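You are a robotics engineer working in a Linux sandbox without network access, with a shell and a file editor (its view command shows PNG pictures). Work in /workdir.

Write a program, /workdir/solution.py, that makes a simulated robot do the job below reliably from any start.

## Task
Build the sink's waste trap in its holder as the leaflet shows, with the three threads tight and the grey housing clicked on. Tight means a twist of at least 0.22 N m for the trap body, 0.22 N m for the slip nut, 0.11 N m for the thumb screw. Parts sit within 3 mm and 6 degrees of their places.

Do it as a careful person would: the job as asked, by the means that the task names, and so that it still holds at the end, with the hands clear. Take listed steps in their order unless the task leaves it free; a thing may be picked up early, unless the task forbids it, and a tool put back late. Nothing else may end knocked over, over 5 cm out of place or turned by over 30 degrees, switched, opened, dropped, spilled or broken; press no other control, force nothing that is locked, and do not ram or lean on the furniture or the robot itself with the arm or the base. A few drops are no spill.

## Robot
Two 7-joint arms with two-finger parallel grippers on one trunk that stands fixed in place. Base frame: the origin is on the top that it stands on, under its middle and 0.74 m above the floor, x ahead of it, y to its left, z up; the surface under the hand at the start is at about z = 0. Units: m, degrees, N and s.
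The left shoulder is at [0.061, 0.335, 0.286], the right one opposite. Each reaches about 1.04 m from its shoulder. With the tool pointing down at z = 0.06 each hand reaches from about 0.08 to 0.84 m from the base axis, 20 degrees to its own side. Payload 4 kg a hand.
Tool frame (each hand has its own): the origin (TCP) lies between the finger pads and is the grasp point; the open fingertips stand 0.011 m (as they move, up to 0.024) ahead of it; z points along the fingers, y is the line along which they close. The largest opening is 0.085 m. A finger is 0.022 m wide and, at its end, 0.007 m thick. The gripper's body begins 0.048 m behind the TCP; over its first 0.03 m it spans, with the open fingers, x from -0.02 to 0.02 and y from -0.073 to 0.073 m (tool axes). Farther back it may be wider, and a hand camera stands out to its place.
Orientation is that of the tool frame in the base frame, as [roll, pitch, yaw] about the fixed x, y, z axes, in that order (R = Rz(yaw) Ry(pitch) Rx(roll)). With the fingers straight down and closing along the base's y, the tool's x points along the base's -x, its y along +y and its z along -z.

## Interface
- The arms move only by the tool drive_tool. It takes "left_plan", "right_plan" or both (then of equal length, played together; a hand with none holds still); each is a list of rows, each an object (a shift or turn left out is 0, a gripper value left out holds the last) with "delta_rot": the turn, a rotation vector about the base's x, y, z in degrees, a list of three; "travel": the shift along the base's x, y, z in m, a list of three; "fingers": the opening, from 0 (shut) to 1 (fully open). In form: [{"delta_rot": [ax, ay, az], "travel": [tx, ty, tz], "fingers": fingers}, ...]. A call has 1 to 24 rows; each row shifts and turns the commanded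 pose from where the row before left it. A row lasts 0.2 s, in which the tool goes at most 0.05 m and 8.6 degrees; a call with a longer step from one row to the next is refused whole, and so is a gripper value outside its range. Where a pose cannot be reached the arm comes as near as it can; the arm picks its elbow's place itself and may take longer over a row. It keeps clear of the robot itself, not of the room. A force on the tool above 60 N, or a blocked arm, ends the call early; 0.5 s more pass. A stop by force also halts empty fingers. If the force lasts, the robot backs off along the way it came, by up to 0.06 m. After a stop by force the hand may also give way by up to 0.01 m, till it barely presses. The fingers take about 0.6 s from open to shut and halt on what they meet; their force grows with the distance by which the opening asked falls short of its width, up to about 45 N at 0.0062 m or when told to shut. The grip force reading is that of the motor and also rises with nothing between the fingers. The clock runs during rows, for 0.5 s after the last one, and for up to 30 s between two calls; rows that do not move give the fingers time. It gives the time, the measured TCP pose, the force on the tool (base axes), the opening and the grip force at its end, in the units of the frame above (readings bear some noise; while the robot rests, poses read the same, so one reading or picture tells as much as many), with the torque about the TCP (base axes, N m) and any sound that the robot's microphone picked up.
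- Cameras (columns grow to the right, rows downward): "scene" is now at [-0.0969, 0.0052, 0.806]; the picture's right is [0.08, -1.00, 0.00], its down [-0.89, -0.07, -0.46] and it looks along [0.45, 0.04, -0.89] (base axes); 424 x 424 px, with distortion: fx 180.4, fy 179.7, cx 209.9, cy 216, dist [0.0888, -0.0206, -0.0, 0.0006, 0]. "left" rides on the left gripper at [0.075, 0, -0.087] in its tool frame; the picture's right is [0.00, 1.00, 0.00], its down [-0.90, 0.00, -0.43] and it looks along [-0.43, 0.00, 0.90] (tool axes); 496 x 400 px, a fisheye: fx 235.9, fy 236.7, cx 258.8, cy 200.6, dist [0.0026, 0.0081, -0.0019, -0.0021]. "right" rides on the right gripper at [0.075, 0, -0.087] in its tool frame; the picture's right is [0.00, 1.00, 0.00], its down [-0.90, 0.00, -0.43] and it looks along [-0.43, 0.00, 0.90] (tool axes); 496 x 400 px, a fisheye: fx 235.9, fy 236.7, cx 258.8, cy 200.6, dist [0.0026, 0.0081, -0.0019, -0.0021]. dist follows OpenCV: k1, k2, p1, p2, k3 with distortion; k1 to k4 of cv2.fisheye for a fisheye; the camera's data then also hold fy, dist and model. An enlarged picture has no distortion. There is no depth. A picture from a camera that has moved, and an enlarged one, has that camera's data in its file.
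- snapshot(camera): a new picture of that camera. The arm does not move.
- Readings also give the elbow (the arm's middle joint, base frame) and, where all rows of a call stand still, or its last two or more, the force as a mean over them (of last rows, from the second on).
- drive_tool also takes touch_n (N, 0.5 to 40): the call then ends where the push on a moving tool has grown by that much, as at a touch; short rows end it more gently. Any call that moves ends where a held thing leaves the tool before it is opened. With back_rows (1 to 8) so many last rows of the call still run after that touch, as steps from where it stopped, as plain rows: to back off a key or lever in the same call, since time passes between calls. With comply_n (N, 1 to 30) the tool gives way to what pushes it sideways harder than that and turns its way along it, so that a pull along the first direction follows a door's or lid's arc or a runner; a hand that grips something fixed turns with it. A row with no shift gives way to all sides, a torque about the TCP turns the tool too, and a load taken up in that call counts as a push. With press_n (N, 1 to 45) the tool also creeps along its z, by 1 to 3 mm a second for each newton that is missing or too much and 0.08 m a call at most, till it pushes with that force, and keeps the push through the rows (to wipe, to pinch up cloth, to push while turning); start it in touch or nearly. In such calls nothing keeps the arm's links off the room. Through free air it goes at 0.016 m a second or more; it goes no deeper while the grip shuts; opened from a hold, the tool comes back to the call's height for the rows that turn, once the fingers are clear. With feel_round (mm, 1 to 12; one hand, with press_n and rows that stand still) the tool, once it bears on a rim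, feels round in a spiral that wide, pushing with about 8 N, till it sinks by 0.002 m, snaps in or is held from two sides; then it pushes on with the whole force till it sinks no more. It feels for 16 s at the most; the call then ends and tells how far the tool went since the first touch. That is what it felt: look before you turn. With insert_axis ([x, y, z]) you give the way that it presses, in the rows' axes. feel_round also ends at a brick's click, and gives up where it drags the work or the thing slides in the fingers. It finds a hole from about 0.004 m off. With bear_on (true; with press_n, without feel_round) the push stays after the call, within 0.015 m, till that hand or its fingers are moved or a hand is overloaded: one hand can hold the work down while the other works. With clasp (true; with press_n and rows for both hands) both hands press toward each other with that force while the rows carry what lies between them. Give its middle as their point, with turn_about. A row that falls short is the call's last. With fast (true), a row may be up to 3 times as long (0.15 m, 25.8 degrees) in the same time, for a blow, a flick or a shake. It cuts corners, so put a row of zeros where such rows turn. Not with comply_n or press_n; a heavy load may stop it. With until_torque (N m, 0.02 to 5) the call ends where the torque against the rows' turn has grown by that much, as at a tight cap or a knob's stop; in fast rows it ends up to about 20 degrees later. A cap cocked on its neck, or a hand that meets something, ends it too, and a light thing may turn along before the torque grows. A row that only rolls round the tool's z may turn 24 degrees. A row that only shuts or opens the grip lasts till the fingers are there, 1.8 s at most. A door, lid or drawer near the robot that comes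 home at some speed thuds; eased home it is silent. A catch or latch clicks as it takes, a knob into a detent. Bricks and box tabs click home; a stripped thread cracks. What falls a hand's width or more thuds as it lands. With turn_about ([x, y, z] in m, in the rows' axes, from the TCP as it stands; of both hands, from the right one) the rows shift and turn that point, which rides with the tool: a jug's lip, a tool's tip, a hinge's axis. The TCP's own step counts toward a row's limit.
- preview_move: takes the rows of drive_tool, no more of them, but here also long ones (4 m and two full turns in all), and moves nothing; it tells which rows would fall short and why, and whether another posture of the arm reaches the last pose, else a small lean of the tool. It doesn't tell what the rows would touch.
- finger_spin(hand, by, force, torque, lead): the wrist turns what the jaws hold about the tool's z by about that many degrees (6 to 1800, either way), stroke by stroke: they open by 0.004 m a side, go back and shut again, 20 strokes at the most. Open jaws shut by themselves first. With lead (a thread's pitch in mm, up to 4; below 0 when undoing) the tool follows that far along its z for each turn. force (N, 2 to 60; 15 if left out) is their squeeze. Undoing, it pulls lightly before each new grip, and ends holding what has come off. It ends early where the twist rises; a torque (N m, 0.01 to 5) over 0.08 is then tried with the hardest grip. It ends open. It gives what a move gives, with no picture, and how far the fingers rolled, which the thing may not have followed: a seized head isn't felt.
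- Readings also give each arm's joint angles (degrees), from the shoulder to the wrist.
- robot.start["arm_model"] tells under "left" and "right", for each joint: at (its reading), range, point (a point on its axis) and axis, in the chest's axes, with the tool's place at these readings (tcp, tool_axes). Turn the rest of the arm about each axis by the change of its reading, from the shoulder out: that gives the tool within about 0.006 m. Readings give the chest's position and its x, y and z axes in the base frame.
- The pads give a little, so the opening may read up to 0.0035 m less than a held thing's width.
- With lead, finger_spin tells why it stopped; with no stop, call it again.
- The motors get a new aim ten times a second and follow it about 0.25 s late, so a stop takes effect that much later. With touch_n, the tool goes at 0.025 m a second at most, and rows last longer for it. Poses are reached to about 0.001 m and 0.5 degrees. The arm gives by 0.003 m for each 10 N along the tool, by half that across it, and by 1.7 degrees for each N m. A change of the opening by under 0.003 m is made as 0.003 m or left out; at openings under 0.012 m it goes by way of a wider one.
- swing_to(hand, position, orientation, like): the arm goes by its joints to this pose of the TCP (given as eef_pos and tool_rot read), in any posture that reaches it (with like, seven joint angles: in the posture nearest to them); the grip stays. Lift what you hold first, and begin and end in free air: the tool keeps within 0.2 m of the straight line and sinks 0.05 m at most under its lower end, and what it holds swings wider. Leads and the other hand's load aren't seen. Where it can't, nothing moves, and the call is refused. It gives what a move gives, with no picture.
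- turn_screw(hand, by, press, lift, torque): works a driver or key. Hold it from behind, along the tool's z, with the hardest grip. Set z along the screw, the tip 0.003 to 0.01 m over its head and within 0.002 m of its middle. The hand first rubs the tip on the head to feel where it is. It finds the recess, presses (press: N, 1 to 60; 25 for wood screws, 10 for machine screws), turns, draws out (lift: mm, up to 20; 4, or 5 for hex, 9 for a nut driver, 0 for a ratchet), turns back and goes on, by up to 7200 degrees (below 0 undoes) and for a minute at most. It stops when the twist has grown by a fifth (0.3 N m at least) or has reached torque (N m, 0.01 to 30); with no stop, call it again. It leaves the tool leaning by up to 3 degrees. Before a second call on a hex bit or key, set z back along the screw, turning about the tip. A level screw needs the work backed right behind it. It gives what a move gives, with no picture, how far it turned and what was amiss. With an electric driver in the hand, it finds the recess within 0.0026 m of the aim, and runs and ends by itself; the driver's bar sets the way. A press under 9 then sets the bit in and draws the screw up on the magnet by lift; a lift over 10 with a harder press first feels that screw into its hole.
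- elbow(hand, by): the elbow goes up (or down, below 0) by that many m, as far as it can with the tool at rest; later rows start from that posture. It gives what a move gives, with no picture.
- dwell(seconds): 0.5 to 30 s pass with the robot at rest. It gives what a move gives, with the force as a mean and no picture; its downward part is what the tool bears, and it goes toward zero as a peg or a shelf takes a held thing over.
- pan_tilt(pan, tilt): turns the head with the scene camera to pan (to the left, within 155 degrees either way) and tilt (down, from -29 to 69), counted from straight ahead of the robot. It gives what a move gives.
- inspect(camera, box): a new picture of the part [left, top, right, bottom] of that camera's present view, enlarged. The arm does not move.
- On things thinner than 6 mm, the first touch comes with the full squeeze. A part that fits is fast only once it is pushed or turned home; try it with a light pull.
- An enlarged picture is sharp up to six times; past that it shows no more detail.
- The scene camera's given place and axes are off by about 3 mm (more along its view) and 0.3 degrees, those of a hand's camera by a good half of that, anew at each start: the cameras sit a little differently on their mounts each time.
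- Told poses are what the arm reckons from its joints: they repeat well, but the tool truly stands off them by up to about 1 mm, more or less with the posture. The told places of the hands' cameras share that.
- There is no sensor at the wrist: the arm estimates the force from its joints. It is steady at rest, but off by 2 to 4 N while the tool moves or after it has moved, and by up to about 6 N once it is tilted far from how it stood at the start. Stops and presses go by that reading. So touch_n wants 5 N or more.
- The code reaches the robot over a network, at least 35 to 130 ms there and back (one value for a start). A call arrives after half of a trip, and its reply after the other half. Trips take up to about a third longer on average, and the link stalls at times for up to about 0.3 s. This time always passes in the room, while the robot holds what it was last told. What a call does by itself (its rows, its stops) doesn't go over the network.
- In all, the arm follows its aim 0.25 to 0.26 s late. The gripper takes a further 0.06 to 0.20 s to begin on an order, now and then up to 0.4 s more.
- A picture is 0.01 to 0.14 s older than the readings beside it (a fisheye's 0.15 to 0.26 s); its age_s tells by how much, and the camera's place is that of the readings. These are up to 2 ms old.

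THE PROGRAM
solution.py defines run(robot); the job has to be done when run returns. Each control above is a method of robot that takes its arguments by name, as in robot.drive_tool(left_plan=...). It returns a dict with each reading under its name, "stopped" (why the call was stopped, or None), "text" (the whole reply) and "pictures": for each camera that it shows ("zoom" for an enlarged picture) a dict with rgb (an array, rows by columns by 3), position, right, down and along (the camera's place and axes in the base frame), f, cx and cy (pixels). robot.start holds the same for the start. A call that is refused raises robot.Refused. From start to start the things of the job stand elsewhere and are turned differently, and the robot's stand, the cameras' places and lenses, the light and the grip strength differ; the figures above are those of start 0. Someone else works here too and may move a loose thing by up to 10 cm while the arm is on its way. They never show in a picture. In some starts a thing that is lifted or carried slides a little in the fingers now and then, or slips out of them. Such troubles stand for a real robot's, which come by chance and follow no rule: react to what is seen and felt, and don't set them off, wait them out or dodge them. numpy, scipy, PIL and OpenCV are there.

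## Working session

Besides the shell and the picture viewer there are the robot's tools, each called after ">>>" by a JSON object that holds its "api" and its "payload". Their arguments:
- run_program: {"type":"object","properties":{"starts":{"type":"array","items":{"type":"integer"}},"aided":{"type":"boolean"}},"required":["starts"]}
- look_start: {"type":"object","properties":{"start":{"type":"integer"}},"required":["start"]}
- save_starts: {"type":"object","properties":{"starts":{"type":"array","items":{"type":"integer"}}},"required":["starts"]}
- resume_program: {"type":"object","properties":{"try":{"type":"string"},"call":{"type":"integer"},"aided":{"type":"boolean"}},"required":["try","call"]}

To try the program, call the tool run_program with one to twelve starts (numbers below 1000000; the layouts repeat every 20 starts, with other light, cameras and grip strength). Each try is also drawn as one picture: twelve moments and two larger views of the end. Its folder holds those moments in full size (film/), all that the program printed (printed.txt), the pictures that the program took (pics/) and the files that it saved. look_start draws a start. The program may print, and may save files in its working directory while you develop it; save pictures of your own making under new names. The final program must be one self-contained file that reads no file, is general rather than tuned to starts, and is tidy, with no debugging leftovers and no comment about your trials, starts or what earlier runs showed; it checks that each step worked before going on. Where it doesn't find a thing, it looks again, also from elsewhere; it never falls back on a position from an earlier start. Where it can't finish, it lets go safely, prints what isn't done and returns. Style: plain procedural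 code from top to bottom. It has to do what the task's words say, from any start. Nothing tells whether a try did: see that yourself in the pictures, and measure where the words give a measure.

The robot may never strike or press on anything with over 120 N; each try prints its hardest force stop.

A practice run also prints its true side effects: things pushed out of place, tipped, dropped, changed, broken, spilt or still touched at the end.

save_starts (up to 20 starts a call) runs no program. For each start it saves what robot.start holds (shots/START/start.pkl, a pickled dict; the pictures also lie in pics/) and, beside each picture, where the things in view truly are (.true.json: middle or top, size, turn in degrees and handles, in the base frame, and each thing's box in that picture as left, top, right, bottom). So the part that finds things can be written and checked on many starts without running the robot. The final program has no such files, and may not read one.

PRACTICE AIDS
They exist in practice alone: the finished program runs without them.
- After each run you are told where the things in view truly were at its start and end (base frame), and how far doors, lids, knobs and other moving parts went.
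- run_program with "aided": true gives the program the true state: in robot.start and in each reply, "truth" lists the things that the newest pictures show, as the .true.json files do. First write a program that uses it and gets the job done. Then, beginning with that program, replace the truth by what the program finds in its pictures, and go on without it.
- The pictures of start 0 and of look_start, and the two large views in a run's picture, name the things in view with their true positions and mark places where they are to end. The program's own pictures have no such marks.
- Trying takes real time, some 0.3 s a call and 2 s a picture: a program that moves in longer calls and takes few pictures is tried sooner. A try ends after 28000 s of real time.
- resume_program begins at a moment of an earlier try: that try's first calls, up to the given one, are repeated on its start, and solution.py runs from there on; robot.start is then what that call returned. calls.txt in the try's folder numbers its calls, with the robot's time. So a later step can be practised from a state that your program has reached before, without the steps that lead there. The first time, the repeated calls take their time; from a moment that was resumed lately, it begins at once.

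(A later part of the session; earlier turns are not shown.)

>>> {"api": "run_program", "payload": {"starts": [500,501,502,503,504,505,506,507,508,509]}}

```text
start 500: the program ran to its end; ended at 2995 s after 1179 calls; force stops 0; side effects: none; picture: runs/083_start500/film.png
truly, at the start (base frame, m): trap cup middle [0.138, -0.062, 0.031], turned -163.0 degrees; cup seal middle [0.265, 0.089, 0.011], turned -92.0 degrees; dip tube middle [0.24, -0.087, 0.03], turned 105.0 degrees; inlet pipe middle [0.341, 0.14, 0.048], turned -9.0 degrees; pipe washer middle [0.35, 0.086, 0.012], turned -92.0 degrees; waste gasket middle [0.435, 0.083, 0.011], turned -92.0 degrees; waste strainer middle [0.439, -0.132, 0.006], turned 93.0 degrees; trap body middle [0.347, -0.256, 0.025], turned -86.0 degrees; slip nut middle [0.173, 0.11, 0.012], turned 148.0 degrees; waste housing middle [0.451, 0.243, 0.023], turned -177.0 degrees; thumb screw middle [0.226, 0.011, 0.01], turned -39.0 degrees; trap leaflet middle [0.614, 0.012, 0.133], turned -88.0 degrees; soap grate middle [0.378, -0.355, 0.007], turned -86.0 degrees; seal rest middle [0.35, 0.086, 0.005], turned -92.0 degrees; black pump head middle [0.265, -0.36, 0.009], turned -90.0 degrees; short flask middle [0.438, -0.435, 0.04], turned -90.0 degrees
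truly, at the end (base frame, m): trap cup middle [0.348, -0.05, 0.043], turned -150.0 degrees; cup seal middle [0.349, -0.05, 0.059], turned -92.0 degrees; inlet pipe middle [0.348, -0.05, 0.145], turned -8.0 degrees; waste gasket middle [0.348, -0.05, 0.219], turned -89.0 degrees; waste strainer middle [0.431, -0.045, 0.006], turned 93.0 degrees; trap body middle [0.348, -0.067, 0.102], turned -89.0 degrees; slip nut middle [0.348, -0.05, 0.141], turned 133.0 degrees; waste housing middle [0.348, -0.05, 0.198], turned -173.0 degrees; thumb screw middle [0.226, 0.011, 0.01], turned -39.0 degrees; bamboo tray middle [0.308, 0.75, 0.018], turned -90.0 degrees; stone stand middle [0.323, -0.632, 0.011], turned -90.0 degrees; black collar middle [0.258, -0.435, 0.013], turned -90.0 degrees; tall flask middle [0.438, -0.835, 0.055], turned -90.0 degrees; bristle head middle [0.443, -0.735, 0.023], turned -90.0 degrees; long pump tube middle [0.408, -0.964, 0.07], turned -90.0 degrees; neck seal middle [0.343, -0.445, 0.005], turned -90.0 degrees
Setback: the arm was stopped: stopped (left hand): the held thing left the tool; the commanded pose is now the measured one.
Setback: the fingers did not get hold of the strainer.
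Setback: the strainer is nowhere to be seen.
Setback: the strainer is nowhere to be seen.
Setback: the strainer is nowhere to be seen.
Setback: the strainer is nowhere to be seen.
Setback: the strainer is nowhere to be seen.
Setback: the strainer is nowhere to be seen.
Setback: the strainer is nowhere to be seen.
Not done: strainer, screw.

start 501: the program ran to its end; ended at 1456 s after 578 calls; force stops 0; side effects: none; picture: runs/083_start501/film.png
truly, at the start (base frame, m): trap cup middle [0.44, 0.189, 0.031], turned -163.0 degrees; cup seal middle [0.302, 0.316, 0.011], turned -83.0 degrees; dip tube middle [0.235, 0.001, 0.03], turned 36.0 degrees; inlet pipe middle [0.26, 0.226, 0.048], turned -1.0 degrees; pipe washer middle [0.387, 0.326, 0.012], turned -83.0 degrees; waste gasket middle [0.471, 0.335, 0.011], turned -83.0 degrees; waste strainer middle [0.154, 0.18, 0.006], turned -53.0 degrees; trap body middle [0.419, 0.047, 0.025], turned 127.0 degrees; slip nut middle [0.248, 0.593, 0.012], turned -29.0 degrees; waste housing middle [0.165, 0.34, 0.023], turned -47.0 degrees; thumb screw middle [0.316, 0.044, 0.01], turned 48.0 degrees; soap grate middle [0.378, -0.155, 0.007], turned -86.0 degrees; screw block middle [0.288, 0.465, 0.011], turned -90.0 degrees; black pump head middle [0.265, -0.16, 0.009], turned -90.0 degrees; trap leaflet middle [0.62, 0.177, 0.133], turned -91.0 degrees; short flask middle [0.438, -0.235, 0.04], turned -90.0 degrees
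truly, at the end (base frame, m): trap cup middle [0.348, 0.15, 0.043], turned -152.0 degrees; cup seal middle [0.349, 0.15, 0.059], turned -82.0 degrees; dip tube middle [0.348, 0.15, 0.067], turned 29.0 degrees; inlet pipe middle [0.348, 0.15, 0.145], turned 1.0 degrees; pipe washer middle [0.348, 0.15, 0.146], turned -92.0 degrees; waste gasket middle [0.348, 0.15, 0.219], turned -86.0 degrees; waste strainer middle [0.348, 0.15, 0.218], turned -54.0 degrees; trap body middle [0.348, 0.134, 0.102], turned -89.0 degrees; slip nut middle [0.348, 0.15, 0.141], turned -47.0 degrees; waste housing middle [0.348, 0.15, 0.198], turned -47.0 degrees; thumb screw middle [0.348, 0.15, 0.22], turned -91.0 degrees; long pump tube middle [0.408, -0.764, 0.07], turned -90.0 degrees; short pump tube middle [0.408, -0.816, 0.085], turned -90.0 degrees; pump block middle [0.408, -0.79, 0.047], turned -90.0 degrees; tall flask middle [0.438, -0.635, 0.055], turned -90.0 degrees; screw block middle [0.287, 0.465, 0.011], turned -90.0 degrees
The trap is built, tight and clicked on.

start 502: the program ran to its end; ended at 1673 s after 625 calls; force stops 0; side effects: none; picture: runs/083_start502/film.png
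truly, at the start (base frame, m): trap cup middle [0.188, -0.227, 0.031], turned -132.0 degrees; cup seal middle [0.19, 0.081, 0.011], turned -87.0 degrees; dip tube middle [0.232, -0.087, 0.03], turned 144.0 degrees; inlet pipe middle [0.294, 0.009, 0.048], turned 30.0 degrees; pipe washer middle [0.275, 0.085, 0.012], turned -87.0 degrees; waste gasket middle [0.36, 0.089, 0.011], turned -87.0 degrees; waste strainer middle [0.447, 0.244, 0.006], turned 4.0 degrees; trap body middle [0.34, -0.188, 0.025], turned 154.0 degrees; slip nut middle [0.454, -0.047, 0.012], turned 138.0 degrees; waste housing middle [0.106, 0.205, 0.023], turned -27.0 degrees; thumb screw middle [0.348, 0.325, 0.01], turned 74.0 degrees; trap leaflet middle [0.622, 0.01, 0.133], turned -90.0 degrees; soap grate middle [0.378, -0.355, 0.007], turned -86.0 degrees; short flask middle [0.438, -0.435, 0.04], turned -90.0 degrees; screw block middle [0.288, 0.265, 0.011], turned -90.0 degrees; black pump head middle [0.264, -0.36, 0.009], turned -90.0 degrees
truly, at the end (base frame, m): trap cup middle [0.348, -0.05, 0.043], turned -31.0 degrees; cup seal middle [0.348, -0.049, 0.059], turned -84.0 degrees; inlet pipe middle [0.348, -0.049, 0.145], turned 28.0 degrees; waste gasket middle [0.348, -0.05, 0.219], turned -86.0 degrees; waste strainer middle [0.348, -0.05, 0.218], turned 2.0 degrees; trap body middle [0.349, -0.066, 0.102], turned -87.0 degrees; slip nut middle [0.348, -0.05, 0.141], turned 118.0 degrees; waste housing middle [0.348, -0.05, 0.198], turned -28.0 degrees; thumb screw middle [0.348, -0.05, 0.22], turned -97.0 degrees; bamboo tray middle [0.308, 0.75, 0.018], turned -90.0 degrees; stone stand middle [0.323, -0.632, 0.011], turned -90.0 degrees; black collar middle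 [0.258, -0.435, 0.013], turned -90.0 degrees; tall flask middle [0.438, -0.835, 0.055], turned -90.0 degrees; bristle head middle [0.443, -0.735, 0.023], turned -90.0 degrees; long pump tube middle [0.408, -0.964, 0.07], turned -90.0 degrees; neck seal middle [0.343, -0.445, 0.005], turned -90.0 degrees
Setback: the screw is not where it was seen.
The trap is built, tight and clicked on.

start 503: the program ran to its end; ended at 1877 s after 712 calls; force stops 0; side effects: tidy short head was pushed out of place; picture: runs/083_start503/film.png
truly, at the start (base frame, m): trap cup middle [0.237, -0.078, 0.031], turned 62.0 degrees; cup seal middle [0.225, 0.107, 0.011], turned -90.0 degrees; dip tube middle [0.222, -0.235, 0.03], turned -8.0 degrees; inlet pipe middle [0.119, 0.221, 0.048], turned -156.0 degrees; pipe washer middle [0.31, 0.107, 0.012], turned -90.0 degrees; waste gasket middle [0.395, 0.108, 0.011], turned -90.0 degrees; waste strainer middle [0.195, 0.321, 0.006], turned -61.0 degrees; trap body middle [0.349, -0.217, 0.025], turned -106.0 degrees; slip nut middle [0.597, 0.273, 0.012], turned -34.0 degrees; waste housing middle [0.404, 0.262, 0.023], turned -142.0 degrees; thumb screw middle [0.386, 0.023, 0.01], turned -122.0 degrees; trap leaflet middle [0.595, 0.004, 0.133], turned -90.0 degrees; screw block middle [0.288, 0.265, 0.011], turned -90.0 degrees; seal rest middle [0.31, 0.107, 0.005], turned -90.0 degrees; soap grate middle [0.378, -0.355, 0.007], turned -86.0 degrees; black pump head middle [0.265, -0.36, 0.009], turned -90.0 degrees
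truly, at the end (base frame, m): trap cup middle [0.348, -0.05, 0.043], turned 29.0 degrees; cup seal middle [0.348, -0.051, 0.059], turned -96.0 degrees; dip tube middle [0.349, -0.051, 0.067], turned -13.0 degrees; inlet pipe middle [0.349, -0.05, 0.145], turned -158.0 degrees; pipe washer middle [0.349, -0.05, 0.146], turned -88.0 degrees; waste gasket middle [0.348, -0.05, 0.219], turned -85.0 degrees; waste strainer middle [0.348, -0.05, 0.218], turned -61.0 degrees; trap body middle [0.348, -0.067, 0.102], turned -91.0 degrees; slip nut middle [0.348, -0.05, 0.141], turned -50.0 degrees; waste housing middle [0.349, -0.05, 0.198], turned -141.0 degrees; thumb screw middle [0.349, -0.05, 0.22], turned -162.0 degrees; bamboo tray middle [0.308, 0.75, 0.018], turned -90.0 degrees; stone stand middle [0.323, -0.632, 0.011], turned -90.0 degrees; black collar middle [0.256, -0.437, 0.013], turned -95.0 degrees; tall flask middle [0.438, -0.835, 0.055], turned -90.0 degrees; bristle head middle [0.443, -0.735, 0.023], turned -90.0 degrees
Setback: the arm was stopped: stopped (left hand): the held thing left the tool; the commanded pose is now the measured one.
Setback: the body could not be lifted.
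The trap is built, tight and clicked on.

start 504: the program ran to its end; ended at 1404 s after 526 calls; force stops 0; side effects: none; picture: runs/083_start504/film.png
truly, at the start (base frame, m): trap cup middle [0.075, -0.167, 0.031], turned 141.0 degrees; cup seal middle [0.24, 0.031, 0.011], turned -89.0 degrees; dip tube middle [0.22, -0.198, 0.03], turned 54.0 degrees; inlet pipe middle [0.254, 0.102, 0.048], turned 1.0 degrees; pipe washer middle [0.325, 0.033, 0.012], turned -89.0 degrees; waste gasket middle [0.41, 0.034, 0.011], turned -89.0 degrees; waste strainer middle [0.007, 0.117, 0.006], turned -80.0 degrees; trap body middle [0.39, -0.095, 0.026], turned 158.0 degrees; slip nut middle [0.156, -0.035, 0.012], turned -4.0 degrees; waste housing middle [0.398, 0.258, 0.023], turned -28.0 degrees; thumb screw middle [0.37, 0.156, 0.01], turned 129.0 degrees; trap leaflet middle [0.573, -0.015, 0.133], turned -89.0 degrees; soap grate middle [0.328, -0.405, 0.007], turned -86.0 degrees; short flask middle [0.388, -0.485, 0.04], turned -90.0 degrees; seal rest middle [0.325, 0.033, 0.005], turned -89.0 degrees; screw block middle [0.238, 0.215, 0.011], turned -90.0 degrees
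truly, at the end (base frame, m): trap cup middle [0.298, -0.1, 0.043], turned 149.0 degrees; cup seal middle [0.298, -0.1, 0.059], turned -92.0 degrees; dip tube middle [0.298, -0.1, 0.067], turned 51.0 degrees; inlet pipe middle [0.299, -0.1, 0.145], turned 2.0 degrees; pipe washer middle [0.299, -0.1, 0.146], turned -92.0 degrees; waste gasket middle [0.299, -0.1, 0.219], turned -81.0 degrees; waste strainer middle [0.299, -0.1, 0.218], turned -80.0 degrees; trap body middle [0.298, -0.117, 0.102], turned -92.0 degrees; slip nut middle [0.298, -0.1, 0.141], turned -28.0 degrees; waste housing middle [0.299, -0.1, 0.198], turned -26.0 degrees; thumb screw middle [0.299, -0.1, 0.22], turned -86.0 degrees; bamboo tray middle [0.258, 0.7, 0.018], turned -90.0 degrees; stone stand middle [0.273, -0.682, 0.011], turned -90.0 degrees; black collar middle [0.208, -0.485, 0.013], turned -90.0 degrees; bristle head middle [0.393, -0.785, 0.023], turned -90.0 degrees; neck seal middle [0.293, -0.495, 0.005], turned -90.0 degrees
The trap is built, tight and clicked on.

start 505: the program ran to its end; ended at 1740 s after 667 calls; force stops 0; side effects: none; picture: runs/083_start505/film.png
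truly, at the start (base frame, m): trap cup middle [0.19, -0.104, 0.031], turned -75.0 degrees; cup seal middle [0.181, 0.244, 0.011], turned -93.0 degrees; dip tube middle [0.045, 0.107, 0.03], turned -121.0 degrees; inlet pipe middle [0.051, 0.453, 0.048], turned 153.0 degrees; pipe washer middle [0.266, 0.239, 0.012], turned -93.0 degrees; waste gasket middle [0.351, 0.235, 0.011], turned -93.0 degrees; waste strainer middle [0.124, 0.037, 0.006], turned -92.0 degrees; trap body middle [0.333, -0.029, 0.025], turned 112.0 degrees; slip nut middle [0.132, 0.133, 0.012], turned 114.0 degrees; waste housing middle [0.209, 0.319, 0.023], turned 89.0 degrees; thumb screw middle [0.091, 0.248, 0.01], turned 132.0 degrees; trap leaflet middle [0.511, 0.108, 0.133], turned -88.0 degrees; soap grate middle [0.278, -0.205, 0.007], turned -86.0 degrees; seal rest middle [0.266, 0.239, 0.005], turned -93.0 degrees; short flask middle [0.338, -0.285, 0.04], turned -90.0 degrees; black pump head middle [0.165, -0.21, 0.009], turned -90.0 degrees
truly, at the end (base frame, m): trap cup middle [0.248, 0.1, 0.043], turned -31.0 degrees; cup seal middle [0.248, 0.1, 0.059], turned -99.0 degrees; inlet pipe middle [0.248, 0.099, 0.145], turned 156.0 degrees; waste gasket middle [0.249, 0.1, 0.219], turned -90.0 degrees; waste strainer middle [0.249, 0.1, 0.218], turned -93.0 degrees; trap body middle [0.248, 0.083, 0.102], turned -92.0 degrees; slip nut middle [0.248, 0.1, 0.141], turned 96.0 degrees; waste housing middle [0.248, 0.099, 0.198], turned 177.0 degrees; thumb screw middle [0.248, 0.099, 0.22], turned -118.0 degrees; long pump tube middle [0.308, -0.814, 0.07], turned -90.0 degrees; short pump tube middle [0.308, -0.866, 0.085], turned -90.0 degrees; tall flask middle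 [0.338, -0.685, 0.055], turned -90.0 degrees; pump block middle [0.308, -0.84, 0.047], turned -90.0 degrees; bristle head middle [0.343, -0.585, 0.023], turned -90.0 degrees; bamboo tray middle [0.208, 0.9, 0.018], turned -90.0 degrees; stone stand middle [0.223, -0.482, 0.011], turned -90.0 degrees
Setback: the housing could not be lifted.
The trap is built, tight and clicked on.

start 506: the program ran to its end; ended at 1646 s after 633 calls; force stops 0; side effects: none; picture: runs/083_start506/film.png
truly, at the start (base frame, m): trap cup middle [0.384, -0.265, 0.031], turned 75.0 degrees; cup seal middle [0.246, 0.157, 0.011], turned -106.0 degrees; dip tube middle [0.453, 0.024, 0.03], turned -72.0 degrees; inlet pipe middle [0.168, 0.057, 0.048], turned 154.0 degrees; pipe washer middle [0.328, 0.134, 0.012], turned -106.0 degrees; waste gasket middle [0.41, 0.111, 0.011], turned -106.0 degrees; waste strainer middle [0.083, 0.122, 0.006], turned 8.0 degrees; trap body middle [0.285, -0.033, 0.028], turned 35.0 degrees; slip nut middle [0.183, -0.156, 0.012], turned 72.0 degrees; waste housing middle [0.397, 0.275, 0.023], turned 12.0 degrees; thumb screw middle [0.265, 0.331, 0.01], turned -156.0 degrees; trap leaflet middle [0.613, 0.054, 0.133], turned -89.0 degrees; screw block middle [0.288, 0.265, 0.011], turned -90.0 degrees; seal rest middle [0.328, 0.134, 0.005], turned -106.0 degrees; soap grate middle [0.378, -0.355, 0.007], turned -86.0 degrees; short flask middle [0.438, -0.435, 0.04], turned -90.0 degrees
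truly, at the end (base frame, m): trap cup middle [0.349, -0.05, 0.043], turned 90.0 degrees; inlet pipe middle [0.349, -0.051, 0.145], turned 157.0 degrees; waste gasket middle [0.349, -0.051, 0.219], turned -41.0 degrees; waste strainer middle [0.348, -0.05, 0.218], turned 39.0 degrees; trap body middle [0.349, -0.067, 0.102], turned -89.0 degrees; slip nut middle [0.349, -0.05, 0.141], turned 59.0 degrees; waste housing middle [0.349, -0.051, 0.198], turned 13.0 degrees; thumb screw middle [0.349, -0.051, 0.22], turned -138.0 degrees; bamboo tray middle [0.308, 0.75, 0.018], turned -90.0 degrees; stone stand middle [0.323, -0.632, 0.011], turned -90.0 degrees; black collar middle [0.258, -0.435, 0.013], turned -90.0 degrees; tall flask middle [0.438, -0.835, 0.055], turned -90.0 degrees; bristle head middle [0.443, -0.735, 0.023], turned -90.0 degrees; long pump tube middle [0.408, -0.964, 0.07], turned -90.0 degrees; neck seal middle [0.343, -0.445, 0.005], turned -90.0 degrees; soap block middle [0.443, -0.535, 0.014], turned -6.0 degrees
Setback: the seal could not be lifted.
Setback: the arm was stopped: stopped (left hand): the held thing left the tool; the commanded pose is now the measured one.
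The trap is built, tight and clicked on.

start 507: the program ran to its end; ended at 1399 s after 624 calls; force stops 0; side effects: none; picture: runs/083_start507/film.png
truly, at the start (base frame, m): trap cup middle [0.244, 0.009, 0.031], turned 47.0 degrees; cup seal middle [0.29, 0.271, 0.011], turned -101.0 degrees; dip tube middle [0.475, 0.157, 0.03], turned 108.0 degrees; inlet pipe middle [0.229, 0.097, 0.048], turned 114.0 degrees; pipe washer middle [0.373, 0.254, 0.012], turned -101.0 degrees; waste gasket middle [0.457, 0.237, 0.011], turned -101.0 degrees; waste strainer middle [0.158, 0.426, 0.006], turned 103.0 degrees; trap body middle [0.415, -0.035, 0.025], turned 66.0 degrees; slip nut middle [0.383, 0.392, 0.012], turned -174.0 degrees; waste housing middle [0.178, 0.294, 0.023], turned 179.0 degrees; thumb screw middle [0.2, 0.152, 0.01], turned 7.0 degrees; trap leaflet middle [0.622, 0.21, 0.133], turned -90.0 degrees; seal rest middle [0.373, 0.254, 0.005], turned -101.0 degrees; screw block middle [0.288, 0.465, 0.011], turned -90.0 degrees; soap grate middle [0.378, -0.155, 0.007], turned -86.0 degrees; short flask middle [0.438, -0.235, 0.04], turned -90.0 degrees
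truly, at the end (base frame, m): trap cup middle [0.348, 0.15, 0.043], turned 28.0 degrees; cup seal middle [0.348, 0.15, 0.059], turned -111.0 degrees; inlet pipe middle [0.348, 0.15, 0.145], turned 113.0 degrees; waste gasket middle [0.348, 0.15, 0.219], turned -99.0 degrees; waste strainer middle [0.349, 0.151, 0.218], turned 104.0 degrees; trap body middle [0.347, 0.133, 0.102], turned -95.0 degrees; slip nut middle [0.348, 0.15, 0.141], turned -175.0 degrees; waste housing middle [0.348, 0.15, 0.198], turned -180.0 degrees; thumb screw middle [0.351, 0.149, 0.227], turned -103.0 degrees; long pump tube middle [0.408, -0.764, 0.07], turned -90.0 degrees; short pump tube middle [0.408, -0.816, 0.085], turned -90.0 degrees; pump block middle [0.408, -0.79, 0.047], turned -90.0 degrees; tall flask middle [0.438, -0.635, 0.055], turned -90.0 degrees; screw block middle [0.283, 0.471, 0.011], turned -88.0 degrees; bamboo tray middle [0.308, 0.95, 0.018], turned -90.0 degrees; stone stand middle [0.323, -0.432, 0.011], turned -90.0 degrees
Setback: the seal could not be lifted.
Setback: the screw could not be lifted.
Setback: the arm was stopped: stopped (right hand): the held thing left the tool; the commanded pose is now the measured one.
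Setback: the screw cannot be made out in the fingers.
Setback: the screw cannot be made out in the fingers.
Setback: the screw cannot be made out in the fingers.
Setback: the screw cannot be made out in the fingers.
Setback: the screw cannot be made out in the fingers.
Setback: the screw is not to be seen on the trap.
Not done: screw.

start 508: the program ran to its end; ended at 1727 s after 676 calls; force stops 0; side effects: none; picture: runs/083_start508/film.png
truly, at the start (base frame, m): trap cup middle [0.388, -0.333, 0.031], turned -18.0 degrees; cup seal middle [0.26, -0.022, 0.011], turned -96.0 degrees; dip tube middle [0.182, 0.019, 0.03], turned 5.0 degrees; inlet pipe middle [0.41, -0.108, 0.048], turned -109.0 degrees; pipe washer middle [0.345, -0.031, 0.012], turned -96.0 degrees; waste gasket middle [0.429, -0.04, 0.011], turned -96.0 degrees; waste strainer middle [0.196, 0.253, 0.006], turned 95.0 degrees; trap body middle [0.439, -0.218, 0.025], turned -76.0 degrees; slip nut middle [0.357, 0.056, 0.012], turned -80.0 degrees; waste housing middle [0.388, 0.219, 0.023], turned -114.0 degrees; thumb screw middle [0.072, 0.068, 0.01], turned 0.0 degrees; trap leaflet middle [0.617, -0.127, 0.133], turned -90.0 degrees; screw block middle [0.288, 0.165, 0.011], turned -90.0 degrees; soap grate middle [0.378, -0.455, 0.007], turned -86.0 degrees; short flask middle [0.438, -0.535, 0.04], turned -90.0 degrees; seal rest middle [0.345, -0.031, 0.005], turned -96.0 degrees
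truly, at the end (base frame, m): trap cup middle [0.349, -0.15, 0.043], turned -30.0 degrees; cup seal middle [0.349, -0.15, 0.059], turned -94.0 degrees; dip tube middle [0.348, -0.15, 0.067], turned 7.0 degrees; inlet pipe middle [0.349, -0.15, 0.145], turned -115.0 degrees; pipe washer middle [0.349, -0.15, 0.146], turned -80.0 degrees; waste gasket middle [0.349, -0.15, 0.219], turned -100.0 degrees; waste strainer middle [0.349, -0.15, 0.218], turned 92.0 degrees; trap body middle [0.35, -0.167, 0.102], turned -87.0 degrees; slip nut middle [0.349, -0.15, 0.141], turned -104.0 degrees; waste housing middle [0.349, -0.15, 0.198], turned -118.0 degrees; thumb screw middle [0.349, -0.15, 0.22], turned 119.0 degrees; bamboo tray middle [0.308, 0.65, 0.018], turned -90.0 degrees; stone stand middle [0.323, -0.732, 0.011], turned -90.0 degrees; black collar middle [0.258, -0.535, 0.013], turned -90.0 degrees; neck seal middle [0.343, -0.545, 0.005], turned -90.0 degrees; black pump head middle [0.265, -0.46, 0.009], turned -90.0 degrees
Setback: the fingers did not get hold of the tube.
The trap is built, tight and clicked on.

start 509: the program ran to its end; ended at 1562 s after 590 calls; force stops 0; side effects: none; picture: runs/083_start509/film.png
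truly, at the start (base frame, m): trap cup middle [0.366, -0.213, 0.031], turned 77.0 degrees; cup seal middle [0.217, 0.101, 0.011], turned -83.0 degrees; dip tube middle [0.459, -0.24, 0.03], turned 144.0 degrees; inlet pipe middle [0.283, 0.358, 0.048], turned 35.0 degrees; pipe washer middle [0.301, 0.111, 0.012], turned -83.0 degrees; waste gasket middle [0.385, 0.122, 0.011], turned -83.0 degrees; waste strainer middle [0.219, -0.075, 0.006], turned -167.0 degrees; trap body middle [0.425, -0.063, 0.028], turned -147.0 degrees; slip nut middle [0.382, 0.278, 0.012], turned 44.0 degrees; waste housing middle [0.141, 0.256, 0.023], turned -70.0 degrees; thumb screw middle [0.256, 0.027, 0.01], turned 102.0 degrees; seal rest middle [0.301, 0.111, 0.005], turned -83.0 degrees; screw block middle [0.288, 0.265, 0.011], turned -90.0 degrees; trap leaflet middle [0.619, 0.024, 0.133], turned -90.0 degrees; soap grate middle [0.378, -0.355, 0.007], turned -86.0 degrees; short flask middle [0.438, -0.435, 0.04], turned -90.0 degrees
truly, at the end (base frame, m): trap cup middle [0.349, -0.05, 0.043], turned 89.0 degrees; cup seal middle [0.348, -0.049, 0.059], turned -79.0 degrees; dip tube middle [0.349, -0.049, 0.067], turned 139.0 degrees; inlet pipe middle [0.349, -0.05, 0.145], turned 40.0 degrees; pipe washer middle [0.348, -0.05, 0.146], turned -82.0 degrees; waste gasket middle [0.349, -0.05, 0.219], turned -81.0 degrees; waste strainer middle [0.349, -0.05, 0.218], turned -167.0 degrees; trap body middle [0.349, -0.067, 0.102], turned -88.0 degrees; slip nut middle [0.348, -0.05, 0.141], turned 31.0 degrees; waste housing middle [0.349, -0.05, 0.198], turned -70.0 degrees; thumb screw middle [0.349, -0.05, 0.22], turned 175.0 degrees; bamboo tray middle [0.308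, 0.75, 0.018], turned -90.0 degrees; stone stand middle [0.323, -0.632, 0.011], turned -90.0 degrees; black collar middle [0.258, -0.435, 0.013], turned -90.0 degrees; tall flask middle [0.438, -0.835, 0.055], turned -90.0 degrees; bristle head middle [0.443, -0.735, 0.023], turned -90.0 degrees
The trap is built, tight and clicked on.
```

View /workdir/runs/083_start500/film.png

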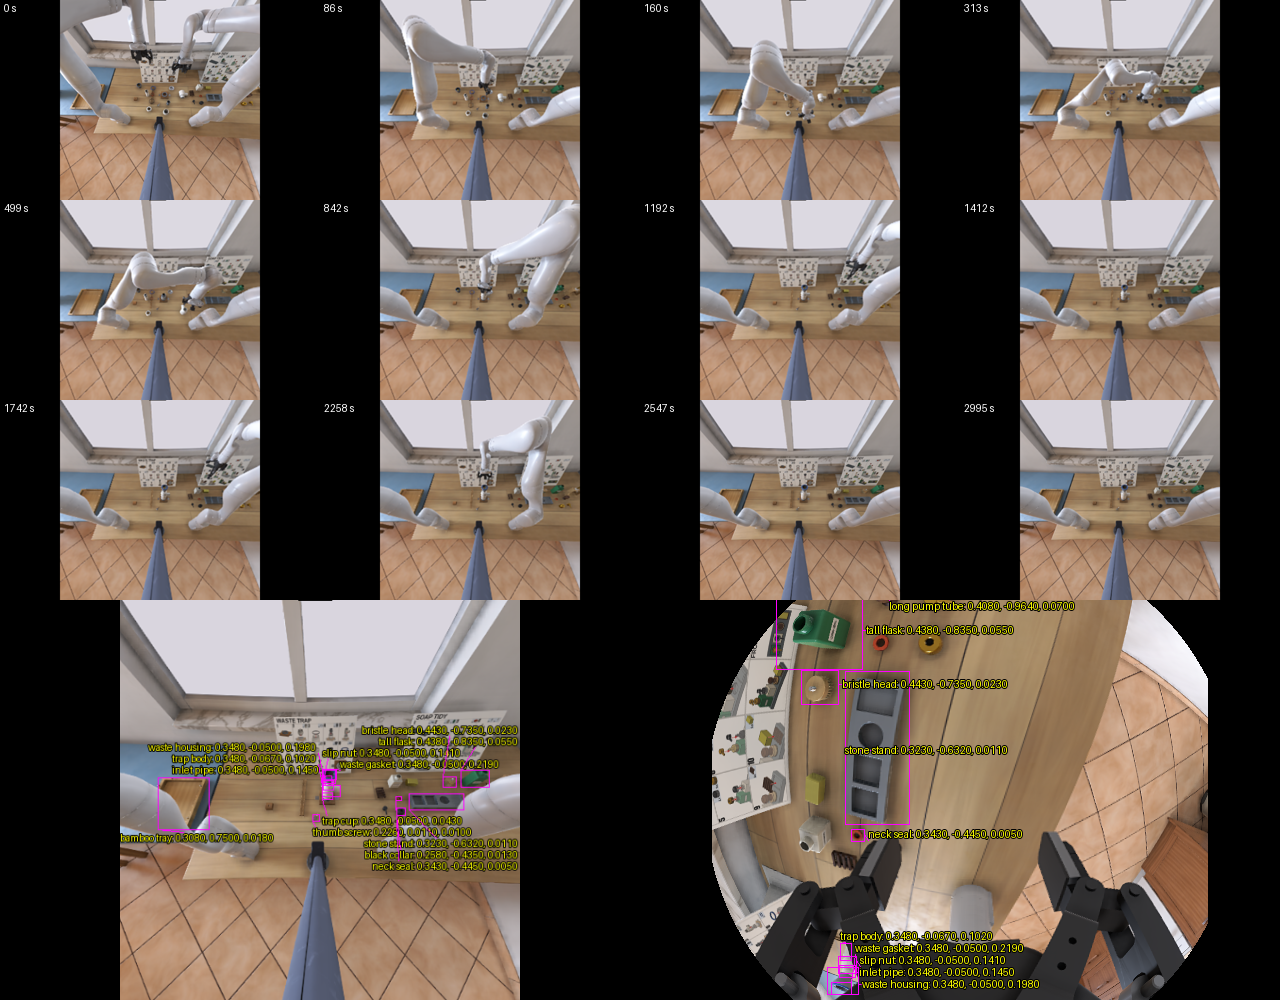

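```bash
cd /workdir/dev; ls; wc -l p*.py; cat build.sh; cat sb.sh; cat lg.sh; cat rs.sh; ls ../runs/083_start500; ls ../runs/083_start500/pics | wc -l; head -5 ../runs/083_start500/calls.txt
```

```text
aid.py
bak
build.sh
c1.py
c2.py
c3.py
core.py
dbg.py
e1.py
e10.py
e11.py
e13.py
e14.py
e15.py
e16.py
e17.py
e18.py
e19.py
e2.py
e20.py
e21.py
e22.py
e23.py
e24.py
e25.py
e26.py
e27.py
e28.py
e3.py
e4.py
e5.py
e6.py
e7.py
e8.py
e9.py
ed.py
ex.py
ey.py
f1.py
g1.py
g2.py
g3.py
g4.py
grid.py
inject.txt
k0.py
lg.sh
lib.py
lib0.py
log.py
mont.py
mount0_left.npy
mount0_right.npy
offset.txt
p1.py
p2.py
p3.py
p4.py
p5.py
p6.py
p7.py
q1.py
resume.txt
rs.sh
s1.py
s2.py
s3.py
s4.py
s5.py
s6.py
sb.sh
t1.py
t2.py
t3.py
t4.py
t5.py
t6.py
t7.py
u1.py
u2.py
u3.py
u4.py
u5.py
until.txt
w1.py
w2.py
w3.py
x1.py
x2.py
x3.py
x4.py
x5.py
x6.py
y1.py
y2.py
z1.py
z2.py
   323 p1.py
   282 p2.py
   137 p3.py
   438 p4.py
   389 p5.py
   556 p6.py
   431 p7.py
  2556 total
#!/bin/bash
# build.sh [extra files...]
cd /workdir/dev; cat p[0-9].py "$@" > ../solution.py; cat p[0-9].py dbg.py > core.py; python3 -m py_compile ../solution.py
#!/bin/bash
grep -E '^ *[0-9]+ +[0-9.]+ (> install|  !! install|end;)' $(ls -d /workdir/runs/$1 2>/dev/null || ls -d /workdir/runs/$1*)/log.txt | sed 's/  */ /g; s/ \[[0-9., -]*\]$//; s/> install /@/; s/!! install: /!!/' | cut -c1-70 | awk '{$2=""; printf "%s;", $0} END {print ""}' | sed 's/  */ /g; s/ @/@/g'
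#!/bin/bash
# lg.sh run from to [all]   -> log lines between call numbers
f=$(ls -d /workdir/runs/$1 2>/dev/null || ls -d /workdir/runs/$1*)/log.txt
awk -v a=$2 -v b=$3 '($1+0>=a && $1+0<=b) || $1 !~ /^[0-9]+$/' $f | if [ -z "$4" ]; then grep -v '^ *[0-9]* *[0-9.]* *\. \|^ *[0-9]* *[0-9.]* *fit [a-z]* .*XXX' ; else cat; fi | sed 's/  */ /g; s/colour \(\[[^]]\{0,40\}\).*/col \1/' | sed "s/ col \[.*//; s/ \[[0-9.]*, [0-9., -]*\]*$//; s/stopped in row \([0-9]*\) ([a-z ]*): /r\1 /" | cut -c1-${W:-190}
#!/bin/bash
grep 'OFFSET\|fit2\|!! inst\|> press\|> pick\|> put\|press_n\|end;' $(ls -d /workdir/runs/$1*)/log.txt | sed 's/  */ /g; s/ z \[.*//; s/\[0\.[0-9][0-9]*, .*//' | cut -c1-150
calls.txt
film
film.png
pics
printed.txt
solution.py
726
1 1.3 s drive_tool
2 5.6 s swing_to
3 9.8 s swing_to
4 14.2 s swing_to
5 18.6 s swing_to
```

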